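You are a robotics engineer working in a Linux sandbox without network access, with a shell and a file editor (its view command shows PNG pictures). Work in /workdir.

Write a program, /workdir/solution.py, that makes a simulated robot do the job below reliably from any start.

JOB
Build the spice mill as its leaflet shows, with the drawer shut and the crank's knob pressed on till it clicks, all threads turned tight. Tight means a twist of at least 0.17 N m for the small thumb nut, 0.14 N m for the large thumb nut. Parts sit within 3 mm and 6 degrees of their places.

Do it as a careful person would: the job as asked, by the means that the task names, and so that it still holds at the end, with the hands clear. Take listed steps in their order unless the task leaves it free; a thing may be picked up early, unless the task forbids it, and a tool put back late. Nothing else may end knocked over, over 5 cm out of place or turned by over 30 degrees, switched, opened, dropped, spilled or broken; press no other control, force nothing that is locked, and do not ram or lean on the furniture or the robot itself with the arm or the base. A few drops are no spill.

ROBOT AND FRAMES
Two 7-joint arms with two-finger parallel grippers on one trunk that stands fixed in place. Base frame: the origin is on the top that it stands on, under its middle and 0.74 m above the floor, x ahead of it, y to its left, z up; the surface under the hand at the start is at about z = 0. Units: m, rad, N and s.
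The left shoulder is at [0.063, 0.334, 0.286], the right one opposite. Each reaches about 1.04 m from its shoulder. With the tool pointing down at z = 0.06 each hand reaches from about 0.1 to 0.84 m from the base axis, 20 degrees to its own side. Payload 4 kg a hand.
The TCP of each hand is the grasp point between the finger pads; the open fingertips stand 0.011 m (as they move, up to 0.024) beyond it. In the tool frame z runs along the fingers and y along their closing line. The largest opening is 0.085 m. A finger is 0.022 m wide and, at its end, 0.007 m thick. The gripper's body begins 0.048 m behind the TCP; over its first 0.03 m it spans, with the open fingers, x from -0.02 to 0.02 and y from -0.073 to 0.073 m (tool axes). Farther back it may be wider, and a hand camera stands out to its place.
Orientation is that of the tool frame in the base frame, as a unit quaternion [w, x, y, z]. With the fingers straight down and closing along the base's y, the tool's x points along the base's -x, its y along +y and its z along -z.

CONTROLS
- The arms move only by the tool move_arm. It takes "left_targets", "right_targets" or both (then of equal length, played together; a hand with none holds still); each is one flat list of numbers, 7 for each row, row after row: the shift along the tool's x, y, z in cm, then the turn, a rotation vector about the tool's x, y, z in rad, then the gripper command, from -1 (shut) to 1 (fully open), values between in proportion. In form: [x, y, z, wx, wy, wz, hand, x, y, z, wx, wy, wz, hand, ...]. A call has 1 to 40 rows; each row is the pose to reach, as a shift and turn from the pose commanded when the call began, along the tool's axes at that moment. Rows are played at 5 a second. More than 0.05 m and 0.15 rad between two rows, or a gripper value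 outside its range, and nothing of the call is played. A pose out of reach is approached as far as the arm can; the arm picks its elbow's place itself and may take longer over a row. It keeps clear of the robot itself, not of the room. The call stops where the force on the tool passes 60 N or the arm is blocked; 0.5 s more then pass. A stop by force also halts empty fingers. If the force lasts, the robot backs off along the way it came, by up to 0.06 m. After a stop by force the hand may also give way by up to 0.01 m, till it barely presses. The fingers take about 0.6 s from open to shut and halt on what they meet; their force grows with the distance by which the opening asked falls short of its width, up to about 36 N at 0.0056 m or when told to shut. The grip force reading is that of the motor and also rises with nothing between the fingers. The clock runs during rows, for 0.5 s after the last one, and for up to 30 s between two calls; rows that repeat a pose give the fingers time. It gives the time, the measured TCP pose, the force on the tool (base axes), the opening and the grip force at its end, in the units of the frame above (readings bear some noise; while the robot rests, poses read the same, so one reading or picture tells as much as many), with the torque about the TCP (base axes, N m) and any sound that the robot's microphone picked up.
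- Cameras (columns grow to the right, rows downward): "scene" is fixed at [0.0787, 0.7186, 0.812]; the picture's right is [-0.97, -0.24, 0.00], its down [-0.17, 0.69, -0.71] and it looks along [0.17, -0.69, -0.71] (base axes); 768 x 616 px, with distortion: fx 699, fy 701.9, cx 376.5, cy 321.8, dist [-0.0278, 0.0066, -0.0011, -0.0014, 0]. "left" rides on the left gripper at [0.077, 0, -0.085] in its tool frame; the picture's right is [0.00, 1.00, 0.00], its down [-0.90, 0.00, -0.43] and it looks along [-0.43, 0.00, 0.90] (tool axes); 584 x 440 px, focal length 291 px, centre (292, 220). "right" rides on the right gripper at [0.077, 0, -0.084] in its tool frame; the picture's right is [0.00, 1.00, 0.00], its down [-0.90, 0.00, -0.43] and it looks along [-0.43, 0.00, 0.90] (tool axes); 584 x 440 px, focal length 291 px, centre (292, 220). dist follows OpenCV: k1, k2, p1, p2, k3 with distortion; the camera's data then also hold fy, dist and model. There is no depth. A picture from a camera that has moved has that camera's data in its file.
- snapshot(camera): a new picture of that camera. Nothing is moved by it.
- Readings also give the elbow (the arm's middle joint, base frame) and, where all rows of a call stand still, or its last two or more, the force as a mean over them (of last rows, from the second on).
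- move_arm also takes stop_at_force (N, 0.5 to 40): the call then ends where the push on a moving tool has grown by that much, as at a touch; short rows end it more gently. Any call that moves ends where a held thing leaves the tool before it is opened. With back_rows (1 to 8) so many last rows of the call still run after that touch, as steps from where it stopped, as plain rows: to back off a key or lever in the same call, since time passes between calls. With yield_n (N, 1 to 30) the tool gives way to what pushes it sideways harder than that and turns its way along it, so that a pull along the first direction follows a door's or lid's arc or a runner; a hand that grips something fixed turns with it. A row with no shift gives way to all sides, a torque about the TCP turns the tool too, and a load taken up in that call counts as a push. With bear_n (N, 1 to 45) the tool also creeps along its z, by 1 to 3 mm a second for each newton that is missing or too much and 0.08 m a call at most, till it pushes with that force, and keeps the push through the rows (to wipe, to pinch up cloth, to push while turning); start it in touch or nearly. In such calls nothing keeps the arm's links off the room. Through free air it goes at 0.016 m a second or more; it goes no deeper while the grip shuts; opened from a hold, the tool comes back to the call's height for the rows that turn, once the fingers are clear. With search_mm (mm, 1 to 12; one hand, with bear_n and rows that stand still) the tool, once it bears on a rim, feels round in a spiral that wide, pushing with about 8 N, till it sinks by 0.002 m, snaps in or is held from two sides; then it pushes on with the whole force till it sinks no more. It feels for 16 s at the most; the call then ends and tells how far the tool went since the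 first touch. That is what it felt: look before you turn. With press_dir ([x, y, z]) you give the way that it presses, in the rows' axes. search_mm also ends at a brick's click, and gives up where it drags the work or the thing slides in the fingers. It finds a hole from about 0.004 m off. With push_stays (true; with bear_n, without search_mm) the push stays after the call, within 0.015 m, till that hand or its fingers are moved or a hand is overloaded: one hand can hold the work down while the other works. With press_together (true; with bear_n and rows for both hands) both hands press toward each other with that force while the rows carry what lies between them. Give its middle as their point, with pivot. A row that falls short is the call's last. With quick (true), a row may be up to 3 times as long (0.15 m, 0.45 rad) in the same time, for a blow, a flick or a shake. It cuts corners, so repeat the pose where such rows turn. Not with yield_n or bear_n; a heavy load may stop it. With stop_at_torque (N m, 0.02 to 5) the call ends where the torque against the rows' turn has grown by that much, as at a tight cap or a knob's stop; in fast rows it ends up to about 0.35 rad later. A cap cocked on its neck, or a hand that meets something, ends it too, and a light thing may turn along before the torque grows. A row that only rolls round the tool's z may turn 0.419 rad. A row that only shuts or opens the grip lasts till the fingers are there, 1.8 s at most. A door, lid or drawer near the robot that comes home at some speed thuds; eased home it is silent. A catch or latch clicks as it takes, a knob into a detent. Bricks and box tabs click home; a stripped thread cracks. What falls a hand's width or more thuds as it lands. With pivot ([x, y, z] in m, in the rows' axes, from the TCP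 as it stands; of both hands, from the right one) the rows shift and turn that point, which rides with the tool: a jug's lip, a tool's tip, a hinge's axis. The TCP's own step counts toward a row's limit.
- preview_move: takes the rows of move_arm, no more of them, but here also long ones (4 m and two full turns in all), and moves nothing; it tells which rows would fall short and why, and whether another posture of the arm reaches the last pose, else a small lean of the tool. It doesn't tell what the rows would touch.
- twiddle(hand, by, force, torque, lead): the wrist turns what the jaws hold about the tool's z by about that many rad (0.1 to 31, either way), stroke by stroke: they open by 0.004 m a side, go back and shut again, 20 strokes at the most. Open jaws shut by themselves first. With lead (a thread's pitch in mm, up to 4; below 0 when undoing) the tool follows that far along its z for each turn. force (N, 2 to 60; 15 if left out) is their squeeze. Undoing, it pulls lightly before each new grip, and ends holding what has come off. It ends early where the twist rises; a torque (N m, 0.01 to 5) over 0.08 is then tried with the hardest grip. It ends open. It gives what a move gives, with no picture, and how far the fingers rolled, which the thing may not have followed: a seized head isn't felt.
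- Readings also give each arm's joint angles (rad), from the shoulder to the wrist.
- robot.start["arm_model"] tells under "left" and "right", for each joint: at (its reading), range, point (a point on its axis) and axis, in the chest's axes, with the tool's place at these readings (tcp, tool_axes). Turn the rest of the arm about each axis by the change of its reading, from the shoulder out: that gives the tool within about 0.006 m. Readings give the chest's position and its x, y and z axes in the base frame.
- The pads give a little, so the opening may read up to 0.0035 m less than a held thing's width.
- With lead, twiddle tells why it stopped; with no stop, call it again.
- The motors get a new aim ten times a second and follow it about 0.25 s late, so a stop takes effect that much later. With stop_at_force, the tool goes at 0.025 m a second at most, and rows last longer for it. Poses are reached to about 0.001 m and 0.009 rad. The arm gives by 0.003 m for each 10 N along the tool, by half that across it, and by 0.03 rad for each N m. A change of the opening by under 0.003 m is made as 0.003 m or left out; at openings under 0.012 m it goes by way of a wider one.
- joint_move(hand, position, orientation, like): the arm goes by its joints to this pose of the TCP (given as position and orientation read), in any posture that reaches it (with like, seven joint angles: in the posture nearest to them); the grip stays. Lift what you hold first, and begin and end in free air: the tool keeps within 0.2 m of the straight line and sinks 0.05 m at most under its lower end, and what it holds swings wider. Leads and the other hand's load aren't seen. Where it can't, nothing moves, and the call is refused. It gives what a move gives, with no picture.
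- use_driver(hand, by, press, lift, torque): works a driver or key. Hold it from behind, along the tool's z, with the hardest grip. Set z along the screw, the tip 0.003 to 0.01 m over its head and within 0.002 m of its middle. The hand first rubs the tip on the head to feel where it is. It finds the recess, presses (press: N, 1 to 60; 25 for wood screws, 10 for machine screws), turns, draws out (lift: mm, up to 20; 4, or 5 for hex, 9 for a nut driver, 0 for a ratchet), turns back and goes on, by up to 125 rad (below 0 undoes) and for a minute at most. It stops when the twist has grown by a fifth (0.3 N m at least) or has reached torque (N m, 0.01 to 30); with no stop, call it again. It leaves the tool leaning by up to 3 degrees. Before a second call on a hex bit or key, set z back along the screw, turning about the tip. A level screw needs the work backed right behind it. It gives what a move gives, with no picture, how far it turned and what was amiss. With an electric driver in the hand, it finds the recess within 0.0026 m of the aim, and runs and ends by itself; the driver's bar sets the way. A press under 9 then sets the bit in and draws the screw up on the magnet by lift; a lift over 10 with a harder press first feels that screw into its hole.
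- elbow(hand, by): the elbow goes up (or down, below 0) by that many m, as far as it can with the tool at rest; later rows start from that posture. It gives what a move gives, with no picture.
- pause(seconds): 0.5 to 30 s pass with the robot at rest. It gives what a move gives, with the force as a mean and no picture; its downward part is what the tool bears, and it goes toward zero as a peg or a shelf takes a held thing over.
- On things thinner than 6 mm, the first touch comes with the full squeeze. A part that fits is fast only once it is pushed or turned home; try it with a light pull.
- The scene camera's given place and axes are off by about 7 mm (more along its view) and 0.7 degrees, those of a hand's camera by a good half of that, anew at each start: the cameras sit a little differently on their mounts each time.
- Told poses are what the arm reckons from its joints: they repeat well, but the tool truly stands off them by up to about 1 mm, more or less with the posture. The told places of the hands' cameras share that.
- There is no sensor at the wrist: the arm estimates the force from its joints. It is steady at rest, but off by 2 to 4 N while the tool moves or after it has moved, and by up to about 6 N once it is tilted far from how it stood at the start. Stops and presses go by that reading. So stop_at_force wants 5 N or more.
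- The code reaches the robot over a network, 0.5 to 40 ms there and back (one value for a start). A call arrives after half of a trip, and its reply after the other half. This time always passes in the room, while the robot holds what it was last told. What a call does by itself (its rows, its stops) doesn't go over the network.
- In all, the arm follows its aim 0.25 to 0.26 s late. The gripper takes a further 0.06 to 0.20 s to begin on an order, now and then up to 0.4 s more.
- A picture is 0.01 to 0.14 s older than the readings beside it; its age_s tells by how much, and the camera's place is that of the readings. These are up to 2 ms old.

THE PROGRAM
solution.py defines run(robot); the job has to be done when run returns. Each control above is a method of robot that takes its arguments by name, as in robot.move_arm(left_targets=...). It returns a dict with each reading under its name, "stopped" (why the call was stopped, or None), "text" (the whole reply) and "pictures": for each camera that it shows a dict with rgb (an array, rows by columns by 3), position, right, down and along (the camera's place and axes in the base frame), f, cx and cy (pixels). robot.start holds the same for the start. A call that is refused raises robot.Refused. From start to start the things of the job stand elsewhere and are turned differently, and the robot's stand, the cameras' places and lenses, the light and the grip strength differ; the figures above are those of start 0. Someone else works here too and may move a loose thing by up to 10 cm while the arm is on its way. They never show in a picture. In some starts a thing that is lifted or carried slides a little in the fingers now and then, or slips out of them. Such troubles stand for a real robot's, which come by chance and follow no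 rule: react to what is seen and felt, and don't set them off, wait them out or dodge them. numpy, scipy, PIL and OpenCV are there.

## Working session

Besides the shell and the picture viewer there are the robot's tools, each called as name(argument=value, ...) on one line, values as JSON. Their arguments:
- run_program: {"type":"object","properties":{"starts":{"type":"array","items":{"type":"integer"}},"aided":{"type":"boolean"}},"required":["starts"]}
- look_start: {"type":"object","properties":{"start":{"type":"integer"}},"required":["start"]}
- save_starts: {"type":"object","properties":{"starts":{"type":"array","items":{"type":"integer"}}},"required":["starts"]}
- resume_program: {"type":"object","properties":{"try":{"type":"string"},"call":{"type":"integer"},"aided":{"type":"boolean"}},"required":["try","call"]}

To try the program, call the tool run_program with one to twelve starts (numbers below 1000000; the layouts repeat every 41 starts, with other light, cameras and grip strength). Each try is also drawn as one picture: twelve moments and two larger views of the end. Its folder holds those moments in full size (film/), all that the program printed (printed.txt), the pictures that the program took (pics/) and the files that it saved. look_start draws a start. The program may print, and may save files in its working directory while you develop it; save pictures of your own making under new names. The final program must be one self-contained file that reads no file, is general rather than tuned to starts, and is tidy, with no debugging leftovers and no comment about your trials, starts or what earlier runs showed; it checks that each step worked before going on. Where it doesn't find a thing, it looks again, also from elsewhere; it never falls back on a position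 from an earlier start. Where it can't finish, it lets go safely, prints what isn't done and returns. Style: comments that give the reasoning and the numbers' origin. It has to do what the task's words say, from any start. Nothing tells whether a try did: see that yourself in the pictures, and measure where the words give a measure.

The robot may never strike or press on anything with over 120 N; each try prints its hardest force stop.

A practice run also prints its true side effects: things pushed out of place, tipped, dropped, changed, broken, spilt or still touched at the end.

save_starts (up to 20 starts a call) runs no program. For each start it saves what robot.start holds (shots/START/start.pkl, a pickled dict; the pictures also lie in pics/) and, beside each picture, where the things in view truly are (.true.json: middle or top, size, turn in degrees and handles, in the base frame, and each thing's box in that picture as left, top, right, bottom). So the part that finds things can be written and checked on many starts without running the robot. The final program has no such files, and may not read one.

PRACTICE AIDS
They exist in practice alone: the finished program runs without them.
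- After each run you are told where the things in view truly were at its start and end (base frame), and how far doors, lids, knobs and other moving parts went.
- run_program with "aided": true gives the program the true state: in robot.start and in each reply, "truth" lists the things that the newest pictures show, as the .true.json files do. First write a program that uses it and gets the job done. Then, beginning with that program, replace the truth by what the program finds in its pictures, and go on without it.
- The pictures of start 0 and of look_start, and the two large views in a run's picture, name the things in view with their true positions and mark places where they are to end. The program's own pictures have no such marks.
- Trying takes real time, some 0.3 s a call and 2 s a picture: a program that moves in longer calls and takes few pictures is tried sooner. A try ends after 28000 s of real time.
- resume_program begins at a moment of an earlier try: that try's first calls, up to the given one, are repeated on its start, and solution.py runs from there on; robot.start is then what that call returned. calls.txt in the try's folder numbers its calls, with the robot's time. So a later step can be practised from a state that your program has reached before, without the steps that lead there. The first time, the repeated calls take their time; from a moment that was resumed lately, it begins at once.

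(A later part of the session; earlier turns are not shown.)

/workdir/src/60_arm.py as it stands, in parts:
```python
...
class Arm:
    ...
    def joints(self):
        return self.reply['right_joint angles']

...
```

```bash
cd /workdir && cat > LQ <<'E'
#!/bin/bash
# LQ run from to width: calls with joint angles
sed -n "/$2/,/$3/p" /workdir/runs/$1/log.txt | sed "s/ move_arm//; s/{'stop_at_force': \([0-9]*\)}/S\1/; s/{'hand': 'right', 'like'[^}]*}//; s/{'hand': 'right', 'by'[^}]*}//; s/, /,/g; s/'press_dir[^]]*\]//; s/|| right joints.*//" | cut -c1-${4:-200}
E
chmod +x LQ; for s in 7 17 22; do grep -h -B1 ' twiddle ' runs/022_start$s/log.txt | grep -v '^--' | sed "s/{[^}]*}//; s/, /,/g; s/err.*F/F/; s/the twist at.*||/TIGHT/; s/stopped:.*//" | cut -c1-190; done; ./LL 022_start7 '==== 7 place' '==== 8 place' 230 | grep -v 'joint_move\|PIC$' | tail -n +14
```

```text
  364 t915.8 move_arm  [395.4,-385.1,150.4] yaw -2.094 lean 0.005 n11 F[-1.2,-1.2,-1.0] g35.6 q[-0.2,0.3,0.0,2.1,-0.0,0.8,1.2]  
  365 t981.3 twiddle  [395.0,-385.6,149.6] yaw -1.220 lean -0.006 F[-0.2,-0.6,-1.5] g34.8 q[0.8,0.9,1.7,2.1,-1.0,1.3,-3.1]   || fingers rolled: 17.977 strokes: 6
  366 t1058.3 twiddle  [394.7,-385.5,150.0] yaw 0.808 lean -0.017 F[-1.8,-1.2,-3.0] g34.8 q[0.7,0.5,1.2,2.1,-0.6,0.9,-1.5]  TIGHT fingers rolled: 14.591 strokes: 7 
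  385 t1092.3 move_arm  [394.9,-385.6,144.8] yaw -2.090 lean 0.002 n12 F[-1.5,-1.2,-0.4] g34.8 q[-0.2,0.3,0.0,2.1,-0.0,0.7,1.2]  
  386 t1103.9 twiddle  [394.4,-386.0,144.8] yaw -2.310 lean -0.001 F[0.1,-1.5,-1.8] g35.6 q[-0.1,0.3,0.0,2.1,-0.0,0.7,1.0]  TIGHT fingers rolled: 0.14 strokes: 2 
  460 t1258.0 move_arm  [395.5,-228.7,149.6] yaw 1.045 lean 0.005 n11 F[-1.6,-2.3,-1.8] g35.6 q[0.3,0.3,0.0,2.1,-0.0,0.8,-2.4]  
  461 t1320.5 twiddle  [395.8,-229.4,148.5] yaw -0.702 lean -0.001 F[-0.1,-2.5,-0.6] g35.2 q[1.2,0.9,1.6,2.1,-0.9,1.3,-3.1]   || fingers rolled: 14.312 strokes: 6
  462 t1391.7 twiddle  [395.1,-229.2,148.5] yaw -0.707 lean 0.006 F[0.2,-0.8,-1.6] g35.2 q[1.2,0.9,1.6,2.1,-0.9,1.3,-3.1]   || fingers rolled: 15.708 strokes: 6
  463 t1416.8 twiddle  [395.4,-229.5,148.7] yaw 0.738 lean -0.004 F[0.4,0.0,-1.1] g35.6 q[1.2,0.6,1.2,2.1,-0.7,1.0,-2.0]  TIGHT fingers rolled: 2.496 strokes: 3 
  609 t1726.6 move_arm  [395.1,-307.5,223.9] yaw 0.784 lean -0.003 n11 F[0.6,0.3,0.5] g45.6 q[0.1,0.2,0.0,2.0,-0.0,1.0,-2.4]  
  610 t1786.7 twiddle  [395.7,-307.3,221.6] yaw 0.439 lean 0.009 F[-0.3,-1.2,-1.7] g50.4 q[0.3,0.2,0.2,2.0,-0.1,1.0,-2.7]   || fingers rolled: 12.915 strokes: 5
  611 t1846.7 twiddle  [394.7,-307.4,219.0] yaw 0.438 lean 0.004 F[-1.3,0.4,-1.9] g50.4 q[0.3,0.2,0.3,2.0,-0.1,1.0,-2.7]   || fingers rolled: 12.566 strokes: 5
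  612 t1898.2 twiddle  [394.7,-307.7,216.6] yaw -2.661 lean -0.009 F[-0.4,0.1,-1.9] g49.6 q[-0.0,0.2,-0.1,2.0,0.0,1.0,0.4]  TIGHT fingers rolled: 6.946 strokes: 5 
  256 t554.6 move_arm  [395.1,-635.2,151.1] yaw 1.825 lean 0.002 n11 F[1.5,-1.4,0.8] g35.7 q[-0.7,0.5,0.0,1.7,-0.0,0.9,-0.6]  
  257 t615.6 twiddle  [394.8,-634.8,148.6] yaw -1.317 lean -0.009 F[1.3,-1.5,0.5] g35.4 q[-0.0,0.7,1.2,1.8,-0.8,1.1,-3.0]   || fingers rolled: 15.708 strokes: 6
  258 t685.6 twiddle  [395.0,-634.3,146.3] yaw -1.337 lean -0.005 F[1.7,-0.6,0.5] g35.4 q[-0.0,0.8,1.2,1.8,-0.8,1.2,-3.0]   || fingers rolled: 15.708 strokes: 6
  259 t708.3 twiddle  [394.7,-635.0,146.1] yaw 0.327 lean 0.002 F[1.3,-2.0,0.0] g34.7 q[-0.2,0.6,0.8,1.8,-0.5,1.0,-1.6]  TIGHT fingers rolled: 1.239 strokes: 3 
  319 t828.3 move_arm  [393.6,-478.6,147.1] yaw 1.045 lean -0.001 n12 F[1.9,-0.6,1.2] g35.7 q[-0.4,0.4,0.0,2.0,-0.0,0.8,-1.7]  
  320 t891.0 twiddle  [394.9,-479.0,145.5] yaw -1.394 lean 0.005 F[0.3,-0.4,2.8] g34.7 q[0.5,0.9,1.6,2.0,-1.0,1.3,-3.1]   || fingers rolled: 15.01 strokes: 6
  321 t960.9 twiddle  [394.7,-478.7,142.4] yaw -1.218 lean -0.009 F[1.1,-1.9,1.2] g34.7 q[0.5,0.7,1.4,2.1,-0.8,1.1,-3.0]   || fingers rolled: 15.533 strokes: 6
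  328 t976.2 move_arm  [393.9,-479.7,144.7] yaw 1.045 lean 0.003 n12 F[1.9,-0.8,1.2] g34.7 q[-0.4,0.4,0.0,2.0,0.0,0.8,-1.7]  
  329 t992.9 twiddle  [395.6,-479.1,144.7] yaw -0.265 lean -0.002 F[2.9,-2.4,0.5] g34.7 q[0.4,0.6,1.1,2.0,-0.6,0.9,-2.3]  TIGHT fingers rolled: 1.71 strokes: 3 
  411 t1153.4 move_arm  [394.5,-556.7,224.5] yaw 0.000 lean 0.004 n11 F[2.5,-1.6,0.8] g45.6 q[-0.6,0.3,0.0,1.8,0.0,1.1,-2.5]  
  412 t1212.9 twiddle  [395.4,-557.2,222.0] yaw -0.182 lean 0.005 F[2.4,-1.6,1.5] g50.3 q[-0.1,0.4,0.7,1.8,-0.3,1.1,-2.4]   || fingers rolled: 12.741 strokes: 5
  413 t1275.6 twiddle  [395.1,-557.4,219.9] yaw -1.402 lean 0.004 F[1.6,-0.6,1.0] g50.3 q[0.3,0.8,1.6,1.8,-0.8,1.5,-3.1]   || fingers rolled: 13.788 strokes: 5
  414 t1316.1 twiddle  [395.3,-557.5,219.4] yaw -0.281 lean -0.005 F[3.1,-0.3,0.8] g50.3 q[0.2,0.6,1.3,1.8,-0.6,1.2,-2.2]  TIGHT fingers rolled: 5.62 strokes: 4 
  231 t500.8 move_arm  [345.4,-134.9,150.8] yaw -2.090 lean 0.006 n11 F[0.1,0.7,-0.4] g35.6 q[0.6,0.3,0.1,2.1,-0.0,0.8,0.5]  
  232 t566.3 twiddle  [344.7,-134.9,148.2] yaw -0.338 lean -0.007 F[-0.2,-0.2,-0.6] g34.9 q[1.6,0.8,1.6,2.1,-0.9,1.2,-3.1]   || fingers rolled: 17.104 strokes: 6
  233 t645.5 twiddle  [344.5,-134.9,144.9] yaw 0.692 lean -0.019 F[0.1,-0.1,-0.9] g34.9 q[1.5,0.6,1.3,2.1,-0.7,1.0,-2.3]  TIGHT fingers rolled: 15.045 strokes: 7 
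  252 t675.3 move_arm  [344.7,-134.6,145.8] yaw -2.090 lean -0.004 n12 F[1.0,-0.8,-0.6] g34.9 q[0.6,0.3,0.0,2.1,-0.0,0.8,0.5]  
  253 t711.9 twiddle  [345.7,-135.0,146.5] yaw 2.704 lean -0.003 F[1.1,0.5,-0.4] g34.9 q[1.1,0.4,0.7,2.1,-0.3,0.8,-0.7]  TIGHT fingers rolled: 4.555 strokes: 5 
  305 t809.5 move_arm  [344.6,20.8,151.0] yaw 2.094 lean 0.002 n11 F[1.0,1.0,-0.1] g35.6 q[0.9,0.5,0.0,1.7,-0.0,0.9,-1.9]  
  306 t870.6 twiddle  [345.0,20.6,148.8] yaw 0.350 lean -0.002 F[0.6,-0.2,-1.7] g34.9 q[1.5,0.7,1.0,1.8,-0.7,1.1,-3.1]   || fingers rolled: 14.312 strokes: 6
  307 t941.0 twiddle  [344.6,21.0,146.5] yaw 0.342 lean -0.009 F[1.1,-0.7,-0.7] g34.9 q[1.5,0.7,1.0,1.8,-0.7,1.1,-3.1]   || fingers rolled: 15.708 strokes: 6
  308 t965.8 twiddle  [344.8,20.7,146.6] yaw 1.802 lean -0.002 F[1.1,-0.1,-0.6] g34.9 q[1.3,0.6,0.6,1.8,-0.4,0.9,-1.9]  TIGHT fingers rolled: 2.496 strokes: 3 
  394 t1141.1 move_arm  [344.5,-56.9,224.7] yaw -0.002 lean -0.000 n11 F[1.6,-0.1,0.2] g45.7 q[0.7,0.3,-0.1,1.8,0.0,1.1,2.4]  
  395 t1207.1 twiddle  [345.0,-57.0,220.8] yaw 0.871 lean 0.004 F[1.8,0.7,-0.7] g49.0 q[1.1,0.3,0.4,1.8,-0.1,1.1,-2.9]   || fingers rolled: 17.977 strokes: 6
  396 t1266.4 twiddle  [345.2,-57.1,218.8] yaw 1.040 lean 0.014 F[0.8,0.3,0.1] g49.0 q[1.0,0.3,0.3,1.8,-0.1,1.1,-2.8]   || fingers rolled: 12.392 strokes: 5
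  397 t1292.2 twiddle  [345.3,-57.0,218.5] yaw 2.853 lean -0.006 F[1.4,0.0,-0.5] g49.0 q[0.7,0.3,-0.1,1.8,0.0,1.0,-1.1]  TIGHT fingers rolled: 2.077 strokes: 3 
  211 t511.3  [489.9,-306.7,299.7] yaw 0.299 lean -0.002 n1 err [0.0,0.0,-0.1] 0.000 F[0.0,-0.6,-0.5] g85.2  
  214 t514.3  [469.8,-527.2,300.2] yaw 0.299 lean -0.003 n1 err [0.0,0.3,0.0] 0.000 F[-0.5,0.3,-1.3] g85.2  
  217 t526.1  [250.5,-557.4,300.4] yaw -2.845 lean 0.002 n1 err [0.0,0.0,-0.1] 0.000 F[-0.6,-1.4,0.0] g85.2  
  220 t530.5  [258.4,-306.4,299.9] yaw -2.845 lean -0.000 n1 err [0.2,-0.2,0.1] 0.003 F[0.8,-1.7,-2.1] g85.2  
search hopper floor 0.000 q 0.18 [471.0,-38.8,0.0] yaw 1.082 up [0.0,0.0,1.0] (12.4s)
search hopper floor 0.066 q 0.00 None 
along_seat hopper q 0.02 off [0.1,0.0,62.0] yaw -0.023 
  223 t547.3  [240.2,-37.1,299.9] yaw -2.845 lean -0.001 n1 err [0.3,-0.5,0.0] 0.003 F[0.4,-2.7,-0.2] g85.2  
  226 t556.6  [480.1,-57.1,299.4] yaw -0.603 lean 0.003 n1 err [-0.2,0.1,0.1] 0.000 F[-1.6,-0.5,-0.3] g85.2  
  229 t559.6  [490.0,-307.0,300.0] yaw -0.603 lean -0.003 n1 err [0.0,0.6,-0.4] 0.002 F[0.6,0.5,-0.8] g85.2  
  232 t562.6  [470.1,-527.5,300.0] yaw -0.752 lean -0.004 n1 err [0.1,0.4,0.2] 0.000 F[-0.6,-0.4,-0.9] g85.2  
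  235 t571.5  [249.6,-557.1,299.7] yaw 2.545 lean 0.002 n1 err [0.2,0.0,-0.1] 0.000 F[1.2,-2.1,-0.5] g85.2  
  238 t575.9  [258.7,-306.1,300.2] yaw 2.540 lean 0.001 n1 err [0.2,-0.2,0.1] 0.002 F[0.1,-1.9,0.7] g85.2  
search hopper floor 0.000 q 0.85 [462.4,-56.2,0.0] yaw 1.163 up [0.0,0.0,1.0] (18.5s)
search hopper floor 0.066 q 0.00 None 
along_seat hopper q 0.03 off [0.0,-0.3,39.3] yaw 0.023 
MOVE hopper seat cost 0.69 hold 80.0 from [463.8,-53.7,44.7] yaw -2.094 lean -0.650 to [395.1,-304.3,147.2] yaw -1.689 lean -0.650
  242 t609.3  [463.6,-54.0,104.6] yaw -2.091 lean -0.649 n14 err [-0.2,-0.3,-0.1] 0.003 F[-0.2,-1.1,-1.1] g85.2  
refit hopper q 0.72 moved [0.8,0.9,0.0] 0.008 
  244 t610.4  [464.9,-52.5,105.0] yaw -2.102 lean -0.647 n2 err [0.3,0.3,0.3] 0.003 F[0.5,-1.2,-1.3] g85.2  
  245 t614.0 S10 [464.3,-52.6,44.9] yaw -2.099 lean -0.647 n15 err [-0.3,0.2,0.2] 0.004 F[1.3,-1.2,-2.1] g85.2  
  246 t615.6  [464.4,-52.4,45.1] yaw -2.099 lean -0.647 n1 err [-0.2,0.4,0.4] 0.004 F[0.9,-1.2,-2.2] g79.2  
  247 t616.6  [464.1,-52.6,65.1] yaw -2.101 lean -0.646 n2 err [-0.5,0.2,0.4] 0.005 F[0.5,-1.5,-6.4] g79.2  
  248 t619.9  [395.0,-304.3,295.0] yaw -1.687 lean -0.655 n14 err [-0.1,0.0,0.3] 0.005 F[1.0,-0.4,-5.0] g78.8  
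  249 t620.9  [395.4,-303.6,260.6] yaw -1.687 lean -0.647 n2 err [0.3,0.5,0.8] 0.004 F[2.1,-2.4,-4.6] g78.8  
take_aim shift [-0.0,0.0,-0.1] slid [-0.0,-0.3,-0.4] turn [-0.003,-0.0,-0.003] 
  251 t629.6 S7 [396.0,-303.2,177.1] yaw -1.687 lean -0.647 n40 err [0.9,0.9,0.5] 0.004 F[0.1,-1.6,-3.5] g78.8  
  252 t631.3 S7 [396.0,-303.6,175.6] yaw -1.687 lean -0.647 n15 err [0.9,0.5,29.1] 0.004 F[-0.3,-1.6,-3.5] g78.8  TOUCH 6 (
  253 t635.9 {'bear_n': 9,'press_dir': [0.6,0.0,0.8],'search_mm': 2} [398.2,-301.6,169.2] yaw -1.702 lean -0.655 n8 err [2.2,2.0,-6.4] 0.021 F[0.1,-0.2,-4.4] g78.4  stopped in row 8 (right hand): it sank and bears again,or is held
  254 t636.9 S7 [398.9,-300.9,169.4] yaw -1.690 lean -0.650 n10 err [0.4,1.1,22.9] 0.011 F[0.7,0.7,-5.7] g78.4  TOUCH 2 (
  255 t643.8 {'bear_n': 9,'press_dir': [0.6,-0.01,0.8],'search_mm': 2} [401.1,-296.9,161.5] yaw -1.693 lean -0.681 n8 err [2.2,4.0,-7.9] 0.036 F[0.5,-1.9,-4.0] g78.4  stopped in row 8 (right hand): it sank and bears again,or is he
  256 t644.8 S7 [400.8,-297.1,161.4] yaw -1.692 lean -0.656 n8 err [0.3,1.2,14.9] 0.011 F[0.4,-1.7,-4.7] g78.4  TOUCH 2 (
  257 t662.0 {'bear_n': 9,'press_dir': [0.61,0.0,0.79],'search_mm': 2} [400.6,-297.1,161.3] yaw -1.688 lean -0.647 n8 err [-0.2,0.0,-0.1] 0.014 F[4.3,1.2,3.9] g78.4   || right joints allow a turn about the tool's z of: [5.585,-3.1
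STIR
  258 t665.9 {'bear_n': 7,'press_dir': [0.6,-0.01,0.8]} [399.6,-297.4,161.1] yaw -1.702 lean -0.648 n17 err [-1.0,-0.3,-0.2] 0.014 F[0.6,3.0,2.8] g78.4   || right joints allow a turn about the tool's z of: [5.585,-3.142]
  259 t667.1  [399.1,-298.0,161.3] yaw -1.690 lean -0.633 n3 err [4.0,6.1,-3.8] 0.022 F[9.5,10.9,-6.8] g78.4  
  260 t668.0  [398.3,-301.9,163.5] yaw -1.692 lean -0.641 n2 err [3.2,2.2,-1.6] 0.011 F[13.4,13.9,-10.8] g78.8  
MISHAP Mishap: the hand fell short
  261 t669.0  [389.9,-312.5,246.7] yaw -1.694 lean -0.661 n15 err [-73.9,-258.8,62.0] 0.402 F[-0.5,-0.4,-6.0] g33.2  stopped in row 3 (right hand): the held thing left the tool; the commanded pose is now the measured one
MISHAP Slip: stopped in row 3 (right hand): the held thing left the tool; the commanded pose is now the measured one
  262 t670.5  [389.8,-312.7,246.8] yaw -1.693 lean -0.662 n1 err [-0.1,-0.2,0.1] 0.002 F[-0.3,-1.0,-4.9] g84.8  
  263 t673.1  [389.7,-312.4,290.6] yaw -1.691 lean 0.004 n10 err [-0.1,0.3,0.6] 0.005 F[0.7,1.3,-1.6] g84.8  
HUNT hopper [388.5,-316.0,201.7] yaw 1.561 up [0.023,0.011,1.0]
  264 t673.9  [389.7,-312.3,290.4] yaw -1.691 lean 0.003 n1 err [-0.1,0.4,0.4] 0.004 F[0.7,1.4,-1.7] g84.8  
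  267 t676.1  [398.8,-236.5,300.1] yaw -1.691 lean 0.003 n1 err [0.2,-0.5,0.1] 0.002 F[-0.5,-1.8,-0.8] g84.8  
search hopper floor 0.000 q 0.00 None 
search hopper floor 0.066 q 0.00 None 
along_seat hopper q 0.46 off [0.3,0.6,8.3] yaw -0.019 
MOVE hopper seat cost 0.65 hold 80.0 from [395.0,-303.7,155.5] yaw 1.571 lean 0.650 to [394.7,-304.3,147.2] yaw 1.590 lean 0.650
  271 t691.6  [394.4,-303.4,214.6] yaw 1.565 lean 0.649 n10 err [-0.6,0.3,-0.9] 0.006 F[0.0,-0.7,-0.4] g84.8  
refit hopper q 0.62 moved [0.9,4.3,0.0] 0.003 
  273 t692.7  [395.9,-299.8,215.9] yaw 1.570 lean 0.651 n2 err [0.0,-0.4,0.4] 0.004 F[1.1,-0.4,-1.5] g84.8  
  274 t696.2 S10 [395.4,-300.0,156.3] yaw 1.570 lean 0.651 n15 err [-0.5,-0.6,0.8] 0.004 F[0.3,-0.2,-1.1] g84.8  
  275 t697.9  [396.4,-299.4,156.8] yaw 1.572 lean 0.651 n1 err [0.5,0.0,1.3] 0.005 F[1.8,0.8,0.9] g79.6  
  276 t698.8  [394.5,-299.8,165.5] yaw 1.569 lean 0.648 n2 err [-1.4,-0.4,-10.0] 0.004 F[3.8,2.1,-30.9] g80.0  
  277 t701.0  [395.9,-303.8,305.4] yaw 1.593 lean 0.654 n8 err [1.2,0.5,10.7] 0.005 F[-0.7,-0.9,-5.5] g80.0  
  278 t702.0  [395.1,-304.9,294.3] yaw 1.594 lean 0.653 n2 err [0.4,-0.6,-0.4] 0.005 F[1.0,-0.4,-3.4] g80.0  
  279 t702.9  [394.1,-303.8,260.8] yaw 1.592 lean 0.648 n2 err [-0.5,0.5,0.1] 0.005 F[-1.3,-1.5,-4.6] g80.0  
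take_aim shift [-0.1,-0.1,0.1] slid [0.2,-0.6,-3.1] turn [-0.006,0.003,-0.012] 
  281 t711.6 S7 [394.2,-303.3,182.8] yaw 1.601 lean 0.639 n40 err [0.0,0.7,3.3] 0.006 F[0.5,0.6,-3.2] g80.0  TOUCH 40 
  282 t728.7 {'bear_n': 9,'press_dir': [-0.6,0.0,0.8],'search_mm': 2} [394.8,-304.5,181.1] yaw 1.590 lean 0.642 n8 err [0.6,-1.2,-1.7] 0.015 F[2.4,1.8,3.1] g80.0   || right joints allow a turn about the tool's z of: [2.618,-6.283]
  283 t729.7 S7 [394.7,-305.9,181.2] yaw 1.601 lean 0.642 n17 err [-0.4,-1.5,31.8] 0.003 F[1.1,0.4,-4.8] g80.0  TOUCH 2 (
  284 t734.5 {'bear_n': 9,'press_dir': [-0.6,0.0,0.8],'search_mm': 2} [396.6,-305.3,175.2] yaw 1.606 lean 0.644 n8 err [1.9,0.6,-6.0] 0.007 F[-1.0,0.1,-3.7] g80.0  stopped in row 8 (right hand): it sank and bears again,or is held 
  285 t735.6 S7 [396.6,-305.3,175.2] yaw 1.604 lean 0.646 n11 err [0.3,0.0,25.8] 0.003 F[-0.3,0.3,-6.0] g80.0  TOUCH 3 (
  286 t739.8 {'bear_n': 9,'press_dir': [-0.6,0.01,0.8],'search_mm': 2} [396.0,-301.0,167.8] yaw 1.603 lean 0.652 n8 err [-0.6,4.3,-7.4] 0.006 F[0.3,-0.5,-5.1] g80.0  stopped in row 8 (right hand): it sank and bears again,or is hel
  287 t740.7 S7 [396.0,-301.0,167.8] yaw 1.601 lean 0.649 n9 err [-0.1,0.4,18.4] 0.005 F[0.0,-0.4,-6.1] g80.0  TOUCH 2 (
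  288 t754.6 {'bear_n': 9,'press_dir': [-0.6,0.01,0.8],'search_mm': 2} [393.8,-300.6,166.7] yaw 1.595 lean 0.634 n8 err [-2.2,0.4,-1.1] 0.017 F[0.3,-0.6,-4.9] g80.0  stopped in row 8 (right hand): it sank and bears again,or is hel
STIR
  289 t758.6 {'bear_n': 7,'press_dir': [-0.59,0.01,0.81]} [393.7,-300.1,166.5] yaw 1.590 lean 0.637 n17 err [-0.1,0.5,-0.2] 0.006 F[-1.0,-2.1,4.6] g80.0   || right joints allow a turn about the tool's z of: [2.618,-6.283]
  290 t759.7  [394.1,-300.2,166.6] yaw 1.592 lean 0.633 n3 err [-0.1,3.8,-3.9] 0.013 F[-1.6,5.9,-4.7] g80.0  
  291 t760.7  [394.4,-306.0,169.9] yaw 1.592 lean 0.653 n2 err [0.2,-2.0,-0.6] 0.010 F[0.0,4.6,-6.6] g80.0  
  292 t761.8 S7 [395.1,-305.3,165.5] yaw 1.591 lean 0.654 n9 err [0.9,-1.3,16.1] 0.010 F[-2.4,2.2,-5.5] g80.0  TOUCH 3 (
  293 t763.0  [394.2,-306.5,170.2] yaw 1.599 lean 0.648 n3 err [0.0,-2.5,0.7] 0.020 F[0.4,1.5,-6.5] g80.0  
  294 t764.3 S7 [394.1,-304.6,163.0] yaw 1.606 lean 0.644 n9 err [-0.1,-0.6,13.6] 0.013 F[-0.3,2.9,-6.0] g80.0  TOUCH 4 (
  295 t765.5  [394.4,-305.5,167.5] yaw 1.589 lean 0.647 n3 err [0.1,-1.5,0.5] 0.017 F[-1.6,1.8,-5.9] g80.0  
  296 t766.5 S7 [394.3,-305.6,165.4] yaw 1.590 lean 0.646 n9 err [0.0,-1.6,16.0] 0.016 F[-1.0,1.9,-7.0] g80.0  TOUCH 2 (
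  297 t767.6  [394.4,-305.5,169.4] yaw 1.609 lean 0.645 n3 err [0.3,-1.5,-0.0] 0.021 F[-2.6,-1.6,-4.9] g80.0  
  298 t769.0 S7 [394.5,-303.8,161.5] yaw 1.612 lean 0.644 n9 err [0.4,0.2,12.1] 0.018 F[-1.4,-1.2,-4.3] g80.0  TOUCH 4 (
  299 t772.1 {'bear_n': 9,'press_dir': [-0.6,0.0,0.8],'search_mm': 2} [394.3,-306.3,153.2] yaw 1.609 lean 0.649 n8 err [-0.2,-2.5,-8.3] 0.008 F[-0.8,-0.6,-3.3] g80.0  stopped in row 8 (right hand): it sank and bears again,or is he
  300 t773.5 S7 [394.1,-306.8,153.2] yaw 1.612 lean 0.644 n4 err [0.1,-0.2,3.8] 0.018 F[0.4,0.2,-3.7] g80.0  TOUCH 4 (
  301 t775.6 {'bear_n': 45,'press_dir': [-0.6,0.0,0.8]} [395.2,-305.5,122.2] yaw 1.648 lean 0.646 n8 err [1.1,1.3,-31.0] 0.036 F[-1.7,0.9,14.5] g78.4   || right joints allow a turn about the tool's z of: [2.618,-6.283]
  302 t777.8 {'bear_n': 3,'press_dir': [-0.6,0.01,0.8]} [394.5,-305.9,122.4] yaw 1.645 lean 0.644 n8 err [-0.7,-0.4,0.2] 0.003 F[2.3,1.3,-1.1] g78.4   || right joints allow a turn about the tool's z of: [2.618,-6.283]
let_go [0.5,-1.9,74.6] yaw 1.613 up [-0.003,-0.001,1.0]
  303 t778.7  [394.0,-306.4,121.0] yaw 1.631 lean 0.646 n1 err [-0.5,-0.5,-1.4] 0.014 F[0.8,-0.9,-1.3] g85.2  
  304 t779.7  [394.2,-306.6,141.0] yaw 1.631 lean 0.645 n2 err [-0.3,-0.7,-1.4] 0.014 F[-0.3,-1.4,-3.4] g85.2  
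  305 t780.6  [394.1,-305.7,173.3] yaw 1.640 lean 0.644 n2 err [-0.4,0.2,0.9] 0.005 F[-0.9,-1.9,-2.3] g85.2  
along_seat hopper q 0.83 off [0.2,-0.9,-1.9] yaw -0.009 
  307 t783.3  [395.4,-306.4,289.4] yaw 1.646 lean -0.001 n10 err [1.3,-0.7,-0.6] 0.008 F[-1.9,-1.0,-2.4] g85.2  
==== 8 place washer call 307 t 783
```

```bash
cd /workdir && ./LL 022_start7 '==== 13 place' '==== 14 place' 170 | grep -v 'joint_move\|PIC$' | sed "s/'press_dir[^]]*\]//" | awk 'NR<26 || NR>72'; echo; ./L 022_start7 '==== 0 place' 170 | sed -n '1,22p'; ./L 022_start7 '==== 7 place' 170 | head -8; head -c 600 shots/0/pics/000_scene.true.json
```

```text
==== 13 place crank call 485 t 1460
MOVE crank seat cost 1.12 hold 27.0 from [199.4,-336.1,27.2] yaw -1.923 lean -0.650 to [394.8,-297.4,193.2] yaw -1.573 lean -0.650
  487 t1466.5  [198.4,-336.2,86.8] yaw -1.926 lean -0.655 n14 err [-1.0,-0.1,-0.4] 0.007 F[-0.6,-2.6,-1.8] g39.6  
refit crank q 0.56 moved [0.1,1.0,0.0] 0.002 
  489 t1467.5  [199.8,-335.2,87.1] yaw -1.918 lean -0.646 n2 err [0.4,-0.2,-0.1] 0.006 F[-0.5,-3.0,-2.3] g39.6  
  490 t1471.1 S10 [200.0,-335.1,27.4] yaw -1.918 lean -0.648 n15 err [0.6,-0.1,0.2] 0.005 F[-0.7,-1.7,-0.1] g39.6  
  491 t1472.0  [200.2,-335.1,27.4] yaw -1.919 lean -0.645 n1 err [0.8,-0.1,0.2] 0.006 F[-0.3,-2.0,0.0] g28.0  
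  492 t1473.0  [200.0,-334.6,47.9] yaw -1.919 lean -0.644 n2 err [0.6,0.4,0.7] 0.008 F[-1.7,-2.0,-4.1] g28.0  
  493 t1476.3  [395.5,-297.9,288.8] yaw -1.578 lean -0.651 n14 err [0.7,-0.5,-1.2] 0.008 F[-1.1,-2.0,-4.3] g28.0  
  494 t1477.5  [394.3,-297.2,242.0] yaw -1.569 lean -0.644 n3 err [-0.4,0.0,-0.1] 0.003 F[-0.2,-1.5,-1.5] g28.0  
take_aim shift [-0.1,-0.2,-0.3] slid [-0.1,-0.2,0.1] turn [-0.002,0.002,-0.006] 
  496 t1482.7 S7 [395.4,-296.8,210.1] yaw -1.560 lean -0.649 n29 err [0.7,0.6,18.3] 0.006 F[0.8,-0.3,-1.2] g28.0  TOUCH 23 
  497 t1499.8 {'bear_n': 9,,'search_mm': 2} [396.5,-297.6,209.8] yaw -1.582 lean -0.649 n8 err [1.1,-0.8,-0.3] 0.022 F[0.5,1.4,3.5] g28.0   || 
STIR
  498 t1503.8 {'bear_n': 7,} [396.1,-298.3,209.7] yaw -1.565 lean -0.654 n17 err [-0.4,-0.7,-0.1] 0.018 F[-0.6,0.2,7.8] g28.0   || right joint
  499 t1504.9  [395.1,-297.7,210.3] yaw -1.636 lean -0.642 n3 err [-0.3,-0.3,-3.5] 0.007 F[0.4,-0.8,-2.5] g28.0  
  500 t1506.0 S7 [395.6,-297.6,209.7] yaw -1.635 lean -0.642 n12 err [0.2,-0.2,17.9] 0.006 F[0.5,0.0,-0.8] g28.0  TOUCH 2 (
  501 t1507.3  [393.5,-298.1,213.9] yaw -1.498 lean -0.647 n4 err [-0.5,-0.7,0.3] 0.003 F[1.6,-0.4,-4.5] g28.0  
  502 t1509.4 S7 [394.1,-298.1,209.9] yaw -1.501 lean -0.647 n16 err [0.1,-0.7,18.1] 0.006 F[0.9,-0.4,-1.3] g28.0  TOUCH 8 (
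  503 t1510.7  [395.9,-297.0,213.3] yaw -1.698 lean -0.649 n4 err [-0.2,0.5,-0.6] 0.009 F[0.3,-1.8,-5.1] g28.0  
  504 t1512.7 S7 [396.1,-297.3,209.7] yaw -1.698 lean -0.649 n15 err [-0.0,0.2,17.9] 0.009 F[-0.1,-1.9,-3.0] g28.0  TOUCH 7 (
  505 t1514.3  [393.4,-297.8,213.7] yaw -1.433 lean -0.645 n5 err [0.1,-0.3,-0.0] 0.008 F[0.8,-1.0,-3.5] g28.0  
  506 t1516.4 S7 [393.4,-297.1,209.5] yaw -1.434 lean -0.646 n15 err [0.1,0.4,17.7] 0.008 F[-0.2,-0.4,-1.6] g28.0  TOUCH 8 (
  507 t1518.0  [396.5,-298.0,213.8] yaw -1.770 lean -0.655 n5 err [-0.3,-0.4,0.3] 0.010 F[-0.5,-2.4,-5.3] g28.0  
  508 t1520.1 S7 [396.4,-298.1,209.5] yaw -1.770 lean -0.655 n16 err [-0.4,-0.5,17.7] 0.010 F[0.0,-2.1,-2.6] g28.0  TOUCH 8 (
refit crank q 0.75 moved [0.9,-0.1,0.0] 0.005 
  555 t1623.7  [201.0,-349.5,96.3] yaw 2.612 lean -0.452 n2 err [0.2,0.3,0.8] 0.002 F[-2.3,-2.0,-0.3] g39.2  
  556 t1627.2 S10 [201.0,-349.3,35.5] yaw 2.612 lean -0.452 n15 err [0.2,0.5,-0.0] 0.002 F[-1.8,-2.5,-0.1] g39.2  
  557 t1628.5  [201.0,-349.1,35.5] yaw 2.612 lean -0.454 n1 err [0.2,0.7,-0.0] 0.004 F[-1.5,-2.3,0.1] g26.4  
  558 t1629.5  [201.2,-349.2,56.0] yaw 2.612 lean -0.450 n2 err [0.4,0.6,0.5] 0.002 F[-2.6,-2.3,-4.4] g26.4  
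  559 t1632.9  [400.3,-306.9,289.9] yaw 2.976 lean -0.453 n14 err [0.6,1.1,-0.1] 0.005 F[-1.7,-2.5,-3.4] g26.4  
  560 t1633.8  [398.8,-308.9,249.7] yaw 2.968 lean -0.450 n2 err [-0.7,-0.9,-0.5] 0.007 F[-2.1,-1.8,-3.3] g26.4  
take_aim shift [-0.1,-0.3,-0.8] slid [-0.5,-0.0,-0.8] turn [0.0,-0.001,-0.003] 
  562 t1639.0 S7 [400.2,-308.5,218.0] yaw 2.978 lean -0.447 n29 err [0.0,-0.3,17.5] 0.004 F[-0.9,-3.0,-2.7] g26.4  TOUCH 23 
  563 t1646.2 {'bear_n': 9,,'search_mm': 2} [399.5,-307.4,202.2] yaw 2.978 lean -0.440 n8 err [-0.7,1.1,-15.8] 0.012 F[-2.2,-3.8,-1.4] g26.4  
  564 t1647.1 S7 [400.3,-308.0,202.3] yaw 2.978 lean -0.449 n2 err [0.5,-0.1,1.8] 0.003 F[-1.8,-3.8,1.2] g26.4  
  565 t1648.1  [400.3,-308.0,202.3] yaw 2.978 lean -0.449 n2 err [0.0,0.0,0.0] 0.001 F[-1.7,-3.7,1.4] g26.4  
let_go [0.1,-0.2,166.0] yaw -1.570 up [-0.001,0.003,1.0]
  566 t1649.5  [400.3,-308.0,202.3] yaw 2.978 lean -0.449 n1 err [0.0,0.0,0.0] 0.001 F[-1.6,-3.6,-1.6] g38.8  
  567 t1650.4  [400.1,-307.9,220.6] yaw 2.978 lean -0.449 n2 err [-0.2,0.1,-1.7] 0.001 F[-1.2,-2.8,-3.3] g38.8  
  568 t1651.4  [399.9,-307.9,252.3] yaw 2.977 lean -0.449 n2 err [-0.4,0.1,0.0] 0.002 F[-2.9,-3.3,-2.7] g38.8  
along_seat crank q 0.61 off [-1.6,0.3,-1.3] yaw 0.063 
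  570 t1653.5  [400.2,-308.2,290.4] yaw 2.977 lean 0.000 n7 err [0.3,-0.3,0.4] 0.000 F[-1.3,-1.8,-3.1] g38.8  
==== 14 place collar call 570 t 1654

==== 0 place drawer call 24 t 76
MOVE drawer seat cost 2.52 hold 6.0 from [228.5, -74.4, 56.2] yaw -2.666 lean -0.650 to [263.7, -317.0, 72.2] yaw 1.569 lean -0.650
refit drawer q 0.48 moved [0.7, 0.5, 0.0] 0.002 
take_aim shift [0.2, -0.1, -1.0] slid [-0.0, 0.5, -1.2] turn [-0.0, 0.0, -0.004] 
let_go [-46.9, -0.8, 12.5] yaw 0.002 up [0.002, -0.004, 1.0]
along_seat drawer q 0.40 off [-36.9, 0.3, 0.2] yaw 0.011 
HUNT drawer [347.8, -307.9, 12.5] yaw 0.001 up [0.002, -0.004, 1.0]
search drawer floor 0.000 q 0.00 None 
search drawer floor 0.066 q 0.09 [353.7, -288.1, 66.0] yaw 1.564 up [0.0, 0.0, 1.0] 
along_seat drawer q 0.62 off [-37.3, -0.7, -0.1] yaw 0.016 
==== 0 secure drawer call 51 t 156
along_seat drawer q 0.68 off [0.6, -0.7, 0.3] yaw -0.003 
==== 1 place lower burr call 60 t 177
MOVE lower burr seat cost 1.24 hold 45.0 from [277.7, -419.9, 25.5] yaw 1.309 lean -0.650 to [392.3, -315.2, 91.8] yaw 1.280 lean -0.650
refit lower burr q 0.83 moved [-0.2, -0.7, 0.0] 0.071 
take_aim shift [0.4, -0.1, -0.9] slid [-0.2, -0.1, -1.0] turn [-0.007, 0.007, -0.0] 
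let_go [0.3, -0.2, 63.6] yaw -0.001 up [0.003, -0.001, 1.0]
along_seat lower burr q 0.34 off [0.5, -0.3, -1.3] yaw 0.000 
HUNT lower burr [395.1, -307.4, 63.6] yaw -0.003 up [0.003, -0.001, 1.0]
search lower burr floor 0.000 q 0.00 None 
search lower burr floor 0.066 q 0.23 [345.9, -281.3, 88.5] yaw 3.136 up [-1.0, 0.006, 0.0] 
along_seat lower burr q 0.56 off [0.3, -0.5, -0.9] yaw 0.000 
==== 7 place hopper call 191 t 456
MOVE hopper seat cost 0.69 hold 80.0 from [464.1, -58.5, 44.7] yaw 2.356 lean -0.650 to [397.4, -308.2, 147.2] yaw 2.762 lean -0.650
refit hopper q 0.00 moved None None 
HUNT hopper [462.1, -56.5, 0.0] yaw 1.164 up [0.0, 0.0, 1.0]
search hopper floor 0.000 q 0.15 [479.1, -52.9, 0.0] yaw 1.339 up [0.0, 0.0, 1.0] 
search hopper floor 0.000 q 0.20 [471.2, -39.7, 0.0] yaw 1.086 up [0.0, 0.0, 1.0] (4.1s)
search hopper floor 0.000 q 0.18 [471.0, -38.8, 0.0] yaw 1.082 up [0.0, 0.0, 1.0] (12.4s)
search hopper floor 0.066 q 0.00 None 
{"time_s": 0.0, "things": [{"name": "mill drawer", "centre": [0.228, 0.168, 0.019], "size": [0.056, 0.092, 0.039], "yaw": 116.0, "tilt": 0, "foot_top_z": [0.0, 0.039], "box": [331, 399, 403, 453]}, {"name": "lower burr", "centre": [0.155, -0.204, 0.007], "size": [0.045, 0.045, 0.014], "yaw": 97.0, "tilt": 0, "foot_top_z": [0.0, 0.014]}, {"name": "copper bush", "centre": [0.431, -0.26, 0.005], "size": [0.018, 0.018, 0.01], "yaw": 90.0, "tilt": 0, "foot_top_z": [0.0, 0.01], "box": [314, 219, 324, 230]}, {"name": "upper burr", "centre": [0.244, -0.009, 0.051], "size": [0.045, 0.045, 0.102], "yaw"
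```

```bash
cd /workdir && ./L 022_start16 '==== 0 place' 170 | cut -c1-150;  ./LL 022_start16 '==== 1 place' 'HUNT' 170
```

```text
==== 0 place drawer call 24 t 63
MOVE pillar ASIDE cost 0.55 hold 18.0 from [298.4, -171.8, 43.8] yaw -0.785 lean -0.450 to [335.5, -461.6, 43.8] yaw -1.833 lean -0.450
refit pillar q 0.79 moved [0.6, -0.1, 0.0] 0.007 
MISHAP Slip: stopped in row 5 (right hand): the held thing left the tool; the commanded pose is now the measured one
HUNT pillar [302.2, -174.8, 163.4] yaw 0.087 up [-0.002, -0.005, 1.0]
search pillar floor 0.000 q 0.00 None 
search pillar floor 0.066 q 0.33 [396.6, -303.3, 75.0] yaw -0.005 up [1.0, -0.005, 0.0] 
search pillar floor 0.000 q 0.00 None 
search pillar floor 0.066 q 0.25 [397.1, -303.7, 75.0] yaw 0.001 up [1.0, 0.001, 0.0] 
search pillar floor 0.000 q 0.16 [602.3, -5.9, 0.0] yaw 0.006 up [0.0, 0.0, 1.0] (4.7s)
search pillar floor 0.066 q 0.21 [445.1, -208.6, 75.0] yaw 1.507 up [0.064, 0.998, 0.0] (4.3s)
search pillar floor 0.000 q 0.00 None (7.2s)
search pillar floor 0.066 q 0.21 [447.7, -170.7, 75.0] yaw -1.637 up [-0.066, -0.998, 0.0] (6.3s)
MOVE drawer seat cost 1.56 hold 6.0 from [259.7, -7.0, 56.9] yaw -0.173 lean -0.450 to [263.1, -201.1, 72.9] yaw -1.573 lean -0.450
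refit drawer q 0.78 moved [0.6, 0.5, 0.0] 0.004 
take_aim shift [0.6, -0.1, -1.0] slid [-0.1, -0.8, -1.9] turn [-0.003, 0.006, 0.001] 
let_go [-46.2, -1.3, 12.7] yaw 0.001 up [-0.003, 0.004, 1.0]
along_seat drawer q 0.75 off [-36.4, -0.8, -1.0] yaw 0.002 
==== 0 secure drawer call 99 t 288
along_seat drawer q 0.70 off [-0.2, 0.2, -0.1] yaw 0.014 
==== 1 place lower burr call 108 t 310
MOVE lower burr seat cost 1.03 hold 45.0 from [496.0, -443.9, 25.9] yaw 1.309 lean 0.450 to [394.2, -202.5, 92.2] yaw 1.566 lean 0.450
refit lower burr q 0.81 moved [0.1, -1.6, 0.0] 0.041 
MISHAP Mishap: the jaws did not close on the part as they should
MOVE lower burr seat cost 1.05 hold 45.0 from [492.2, -452.3, 25.9] yaw -2.356 lean 0.450 to [393.1, -210.5, 92.2] yaw -1.837 lean 0.450
refit lower burr q 0.00 moved None None 
HUNT lower burr [495.1, -449.4, 0.0] yaw 0.003 up [0.0, 0.0, 1.0]
search lower burr floor 0.000 q 0.76 [542.1, -389.1, 0.0] yaw -0.005 up [0.0, 0.0, 1.0] 
MOVE lower burr seat cost 1.29 hold 45.0 from [536.1, -395.1, 25.5] yaw 0.785 lean -0.650 to [392.0, -214.7, 91.8] yaw 1.312 lean -0.650
refit lower burr q 0.82 moved [0.2, -0.3, 0.0] 0.01 
take_aim shift [0.1, -0.2, -0.2] slid [-0.2, -0.3, -0.4] turn [-0.005, -0.002, -0.004] 
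let_go [-0.0, -0.6, 65.6] yaw 0.522 up [0.004, 0.002, 1.0]
along_seat lower burr q 0.33 off [-0.2, -0.5, -0.3] yaw -0.000 
HUNT lower burr [394.1, -207.2, 65.6] yaw 0.520 up [0.004, 0.002, 1.0]
search lower burr floor 0.000 q 0.00 None 
search lower burr floor 0.066 q 0.27 [405.4, -139.5, 88.5] yaw -0.262 up [0.966, -0.259, 0.0] 
along_seat lower burr q 0.72 off [-0.2, -0.2, -0.4] yaw 0.000 
==== 2 place copper bush call 151 t 415
MOVE copper bush seat cost 1.39 hold 18.0 from [205.4, -395.0, 27.6] yaw 2.094 lean -0.650 to [399.2, -215.2, 107.9] yaw 2.106 lean -0.650
refit copper bush q 0.91 moved [-0.6, -0.2, 0.0] 0.03 
take_aim shift [-0.4, 0.6, -0.6] slid [0.1, -0.2, -0.1] turn [-0.003, -0.002, -0.005] 
let_go [0.5, 0.2, 79.4] yaw -0.001 up [-0.007, 0.003, 1.0]
along_seat copper bush q 0.63 off [-0.1, -0.2, -0.6] yaw -0.000 
==== 3 place upper burr call 168 t 448
MOVE upper burr seat cost 0.10 hold 14.0 from [483.1, -328.8, 111.0] yaw 2.294 lean 0.000 to [394.1, -206.6, 192.0] yaw 1.569 lean 0.000
refit upper burr q 0.69 moved [0.3, -1.3, 0.0] 0.041 
take_aim shift [0.1, -0.1, 0.1] slid [-0.2, 0.4, -1.7] turn [-0.002, 0.002, -0.005] 
let_go [0.7, -0.4, 78.5] yaw 0.004 up [-0.001, 0.002, 1.0]
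along_seat upper burr q 0.64 off [0.1, -0.1, -2.0] yaw 0.014 
==== 4 place pillar call 187 t 484
HUNT pillar [302.2, -174.8, 163.4] yaw 0.087 up [-0.002, -0.005, 1.0]
search pillar floor 0.000 q 0.38 [224.4, -8.2, 9.0] yaw -2.169 up [-0.563, -0.827, 0.0] 
search pillar floor 0.066 q 0.23 [412.8, -100.9, 75.0] yaw 0.046 up [0.999, 0.046, 0.0] 
along_seat pillar q 0.02 off [-0.1, -0.0, 14.3] yaw 0.000 
search pillar floor 0.000 q 0.00 None 
search pillar floor 0.066 q 0.16 [385.0, -276.9, 66.0] yaw 0.008 up [0.0, 0.0, 1.0] 
along_seat pillar q 0.01 off [-0.0, 0.0, 14.2] yaw -0.000 
search pillar floor 0.000 q 0.51 [590.2, -65.4, 9.0] yaw 1.597 up [-0.026, 1.0, 0.0] (4.8s)
search pillar floor 0.066 q 0.17 [444.5, -173.6, 75.0] yaw -1.524 up [0.047, -0.999, 0.0] (3.6s)
along_seat pillar q 0.04 off [0.2, 0.0, -0.6] yaw -0.000 
MOVE pillar seat cost 0.25 hold 18.0 from [247.8, -456.0, 43.4] yaw 2.618 lean -0.250 to [396.2, -286.0, 109.7] yaw 2.588 lean -0.250
refit pillar q 0.74 moved [0.1, -1.2, 0.0] 0.111 
take_aim shift [-0.3, -0.4, -0.7] slid [-0.7, 0.3, -1.1] turn [-0.0, 0.002, 0.001] 
let_go [-0.3, -79.0, 65.1] yaw -0.001 up [-0.002, -0.0, 1.0]
along_seat pillar q 0.50 off [-0.4, -0.8, -0.8] yaw 0.000 
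==== 5 place pillar call 230 t 589
END 589.1
==== 1 place lower burr call 108 t 310
  109 t312.8  [308.2,-198.0,289.9] yaw 0.295 lean -0.002 n10 err [-0.3,-0.4,-0.1] 0.004 F[-1.4,-0.3,1.1] g60.5  
MOVE lower burr seat cost 1.03 hold 45.0 from [496.0,-443.9,25.9] yaw 1.309 lean 0.450 to [394.2,-202.5,92.2] yaw 1.566 lean 0.450
  110 t326.8 joint_move  [450.4,-443.5,290.3] yaw 1.311 lean 0.003 F[-1.8,1.3,0.4] g60.5  
  111 t329.7  [495.8,-443.6,85.7] yaw 1.309 lean 0.448 n12 err [-0.2,0.3,-0.2] 0.005 F[-2.4,-2.1,0.6] g57.5  
  112 PIC
refit lower burr q 0.81 moved [0.1,-1.6,0.0] 0.041 
  113 t330.8  [496.7,-446.2,86.1] yaw 1.308 lean 0.447 n2 err [0.6,-0.7,0.2] 0.004 F[-1.7,-0.9,0.3] g57.5  
  114 t334.3 S10 [497.0,-445.4,26.0] yaw 1.308 lean 0.447 n15 err [0.9,0.1,0.1] 0.008 F[-1.2,-0.3,1.2] g57.5  
  115 t335.6  [496.6,-445.7,26.1] yaw 1.310 lean 0.445 n1 err [0.5,-0.2,0.2] 0.005 F[0.3,0.5,3.0] g0.0  
MISHAP Mishap: the jaws did not close on the part as they should
  116 t336.9  [496.9,-445.6,25.8] yaw 1.308 lean 0.445 n1 err [0.8,-0.1,-0.1] 0.006 F[-0.5,0.3,0.7] g56.7  
  117 t339.9  [449.5,-444.4,290.5] yaw 1.310 lean 0.008 n12 err [-0.5,1.2,0.5] 0.009 F[-1.8,-1.2,0.4] g56.7  
MOVE lower burr seat cost 1.05 hold 45.0 from [492.2,-452.3,25.9] yaw -2.356 lean 0.450 to [393.1,-210.5,92.2] yaw -1.837 lean 0.450
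  118 t348.6 joint_move  [450.0,-452.1,289.9] yaw -2.356 lean -0.004 F[-0.3,-2.1,-0.4] g56.7  
  119 t351.6  [492.8,-452.1,85.9] yaw -2.358 lean 0.452 n12 err [0.6,0.2,-0.0] 0.003 F[-0.6,2.0,1.8] g56.7  
  120 PIC
refit lower burr q 0.00 moved None None 
  121 t354.6  [449.5,-452.2,290.4] yaw -2.356 lean 0.003 n12 err [-0.5,-0.1,0.4] 0.005 F[-0.8,0.0,0.4] g56.7  
HUNT lower burr [495.1,-449.4,0.0] yaw 0.003 up [0.0,0.0,1.0]
```

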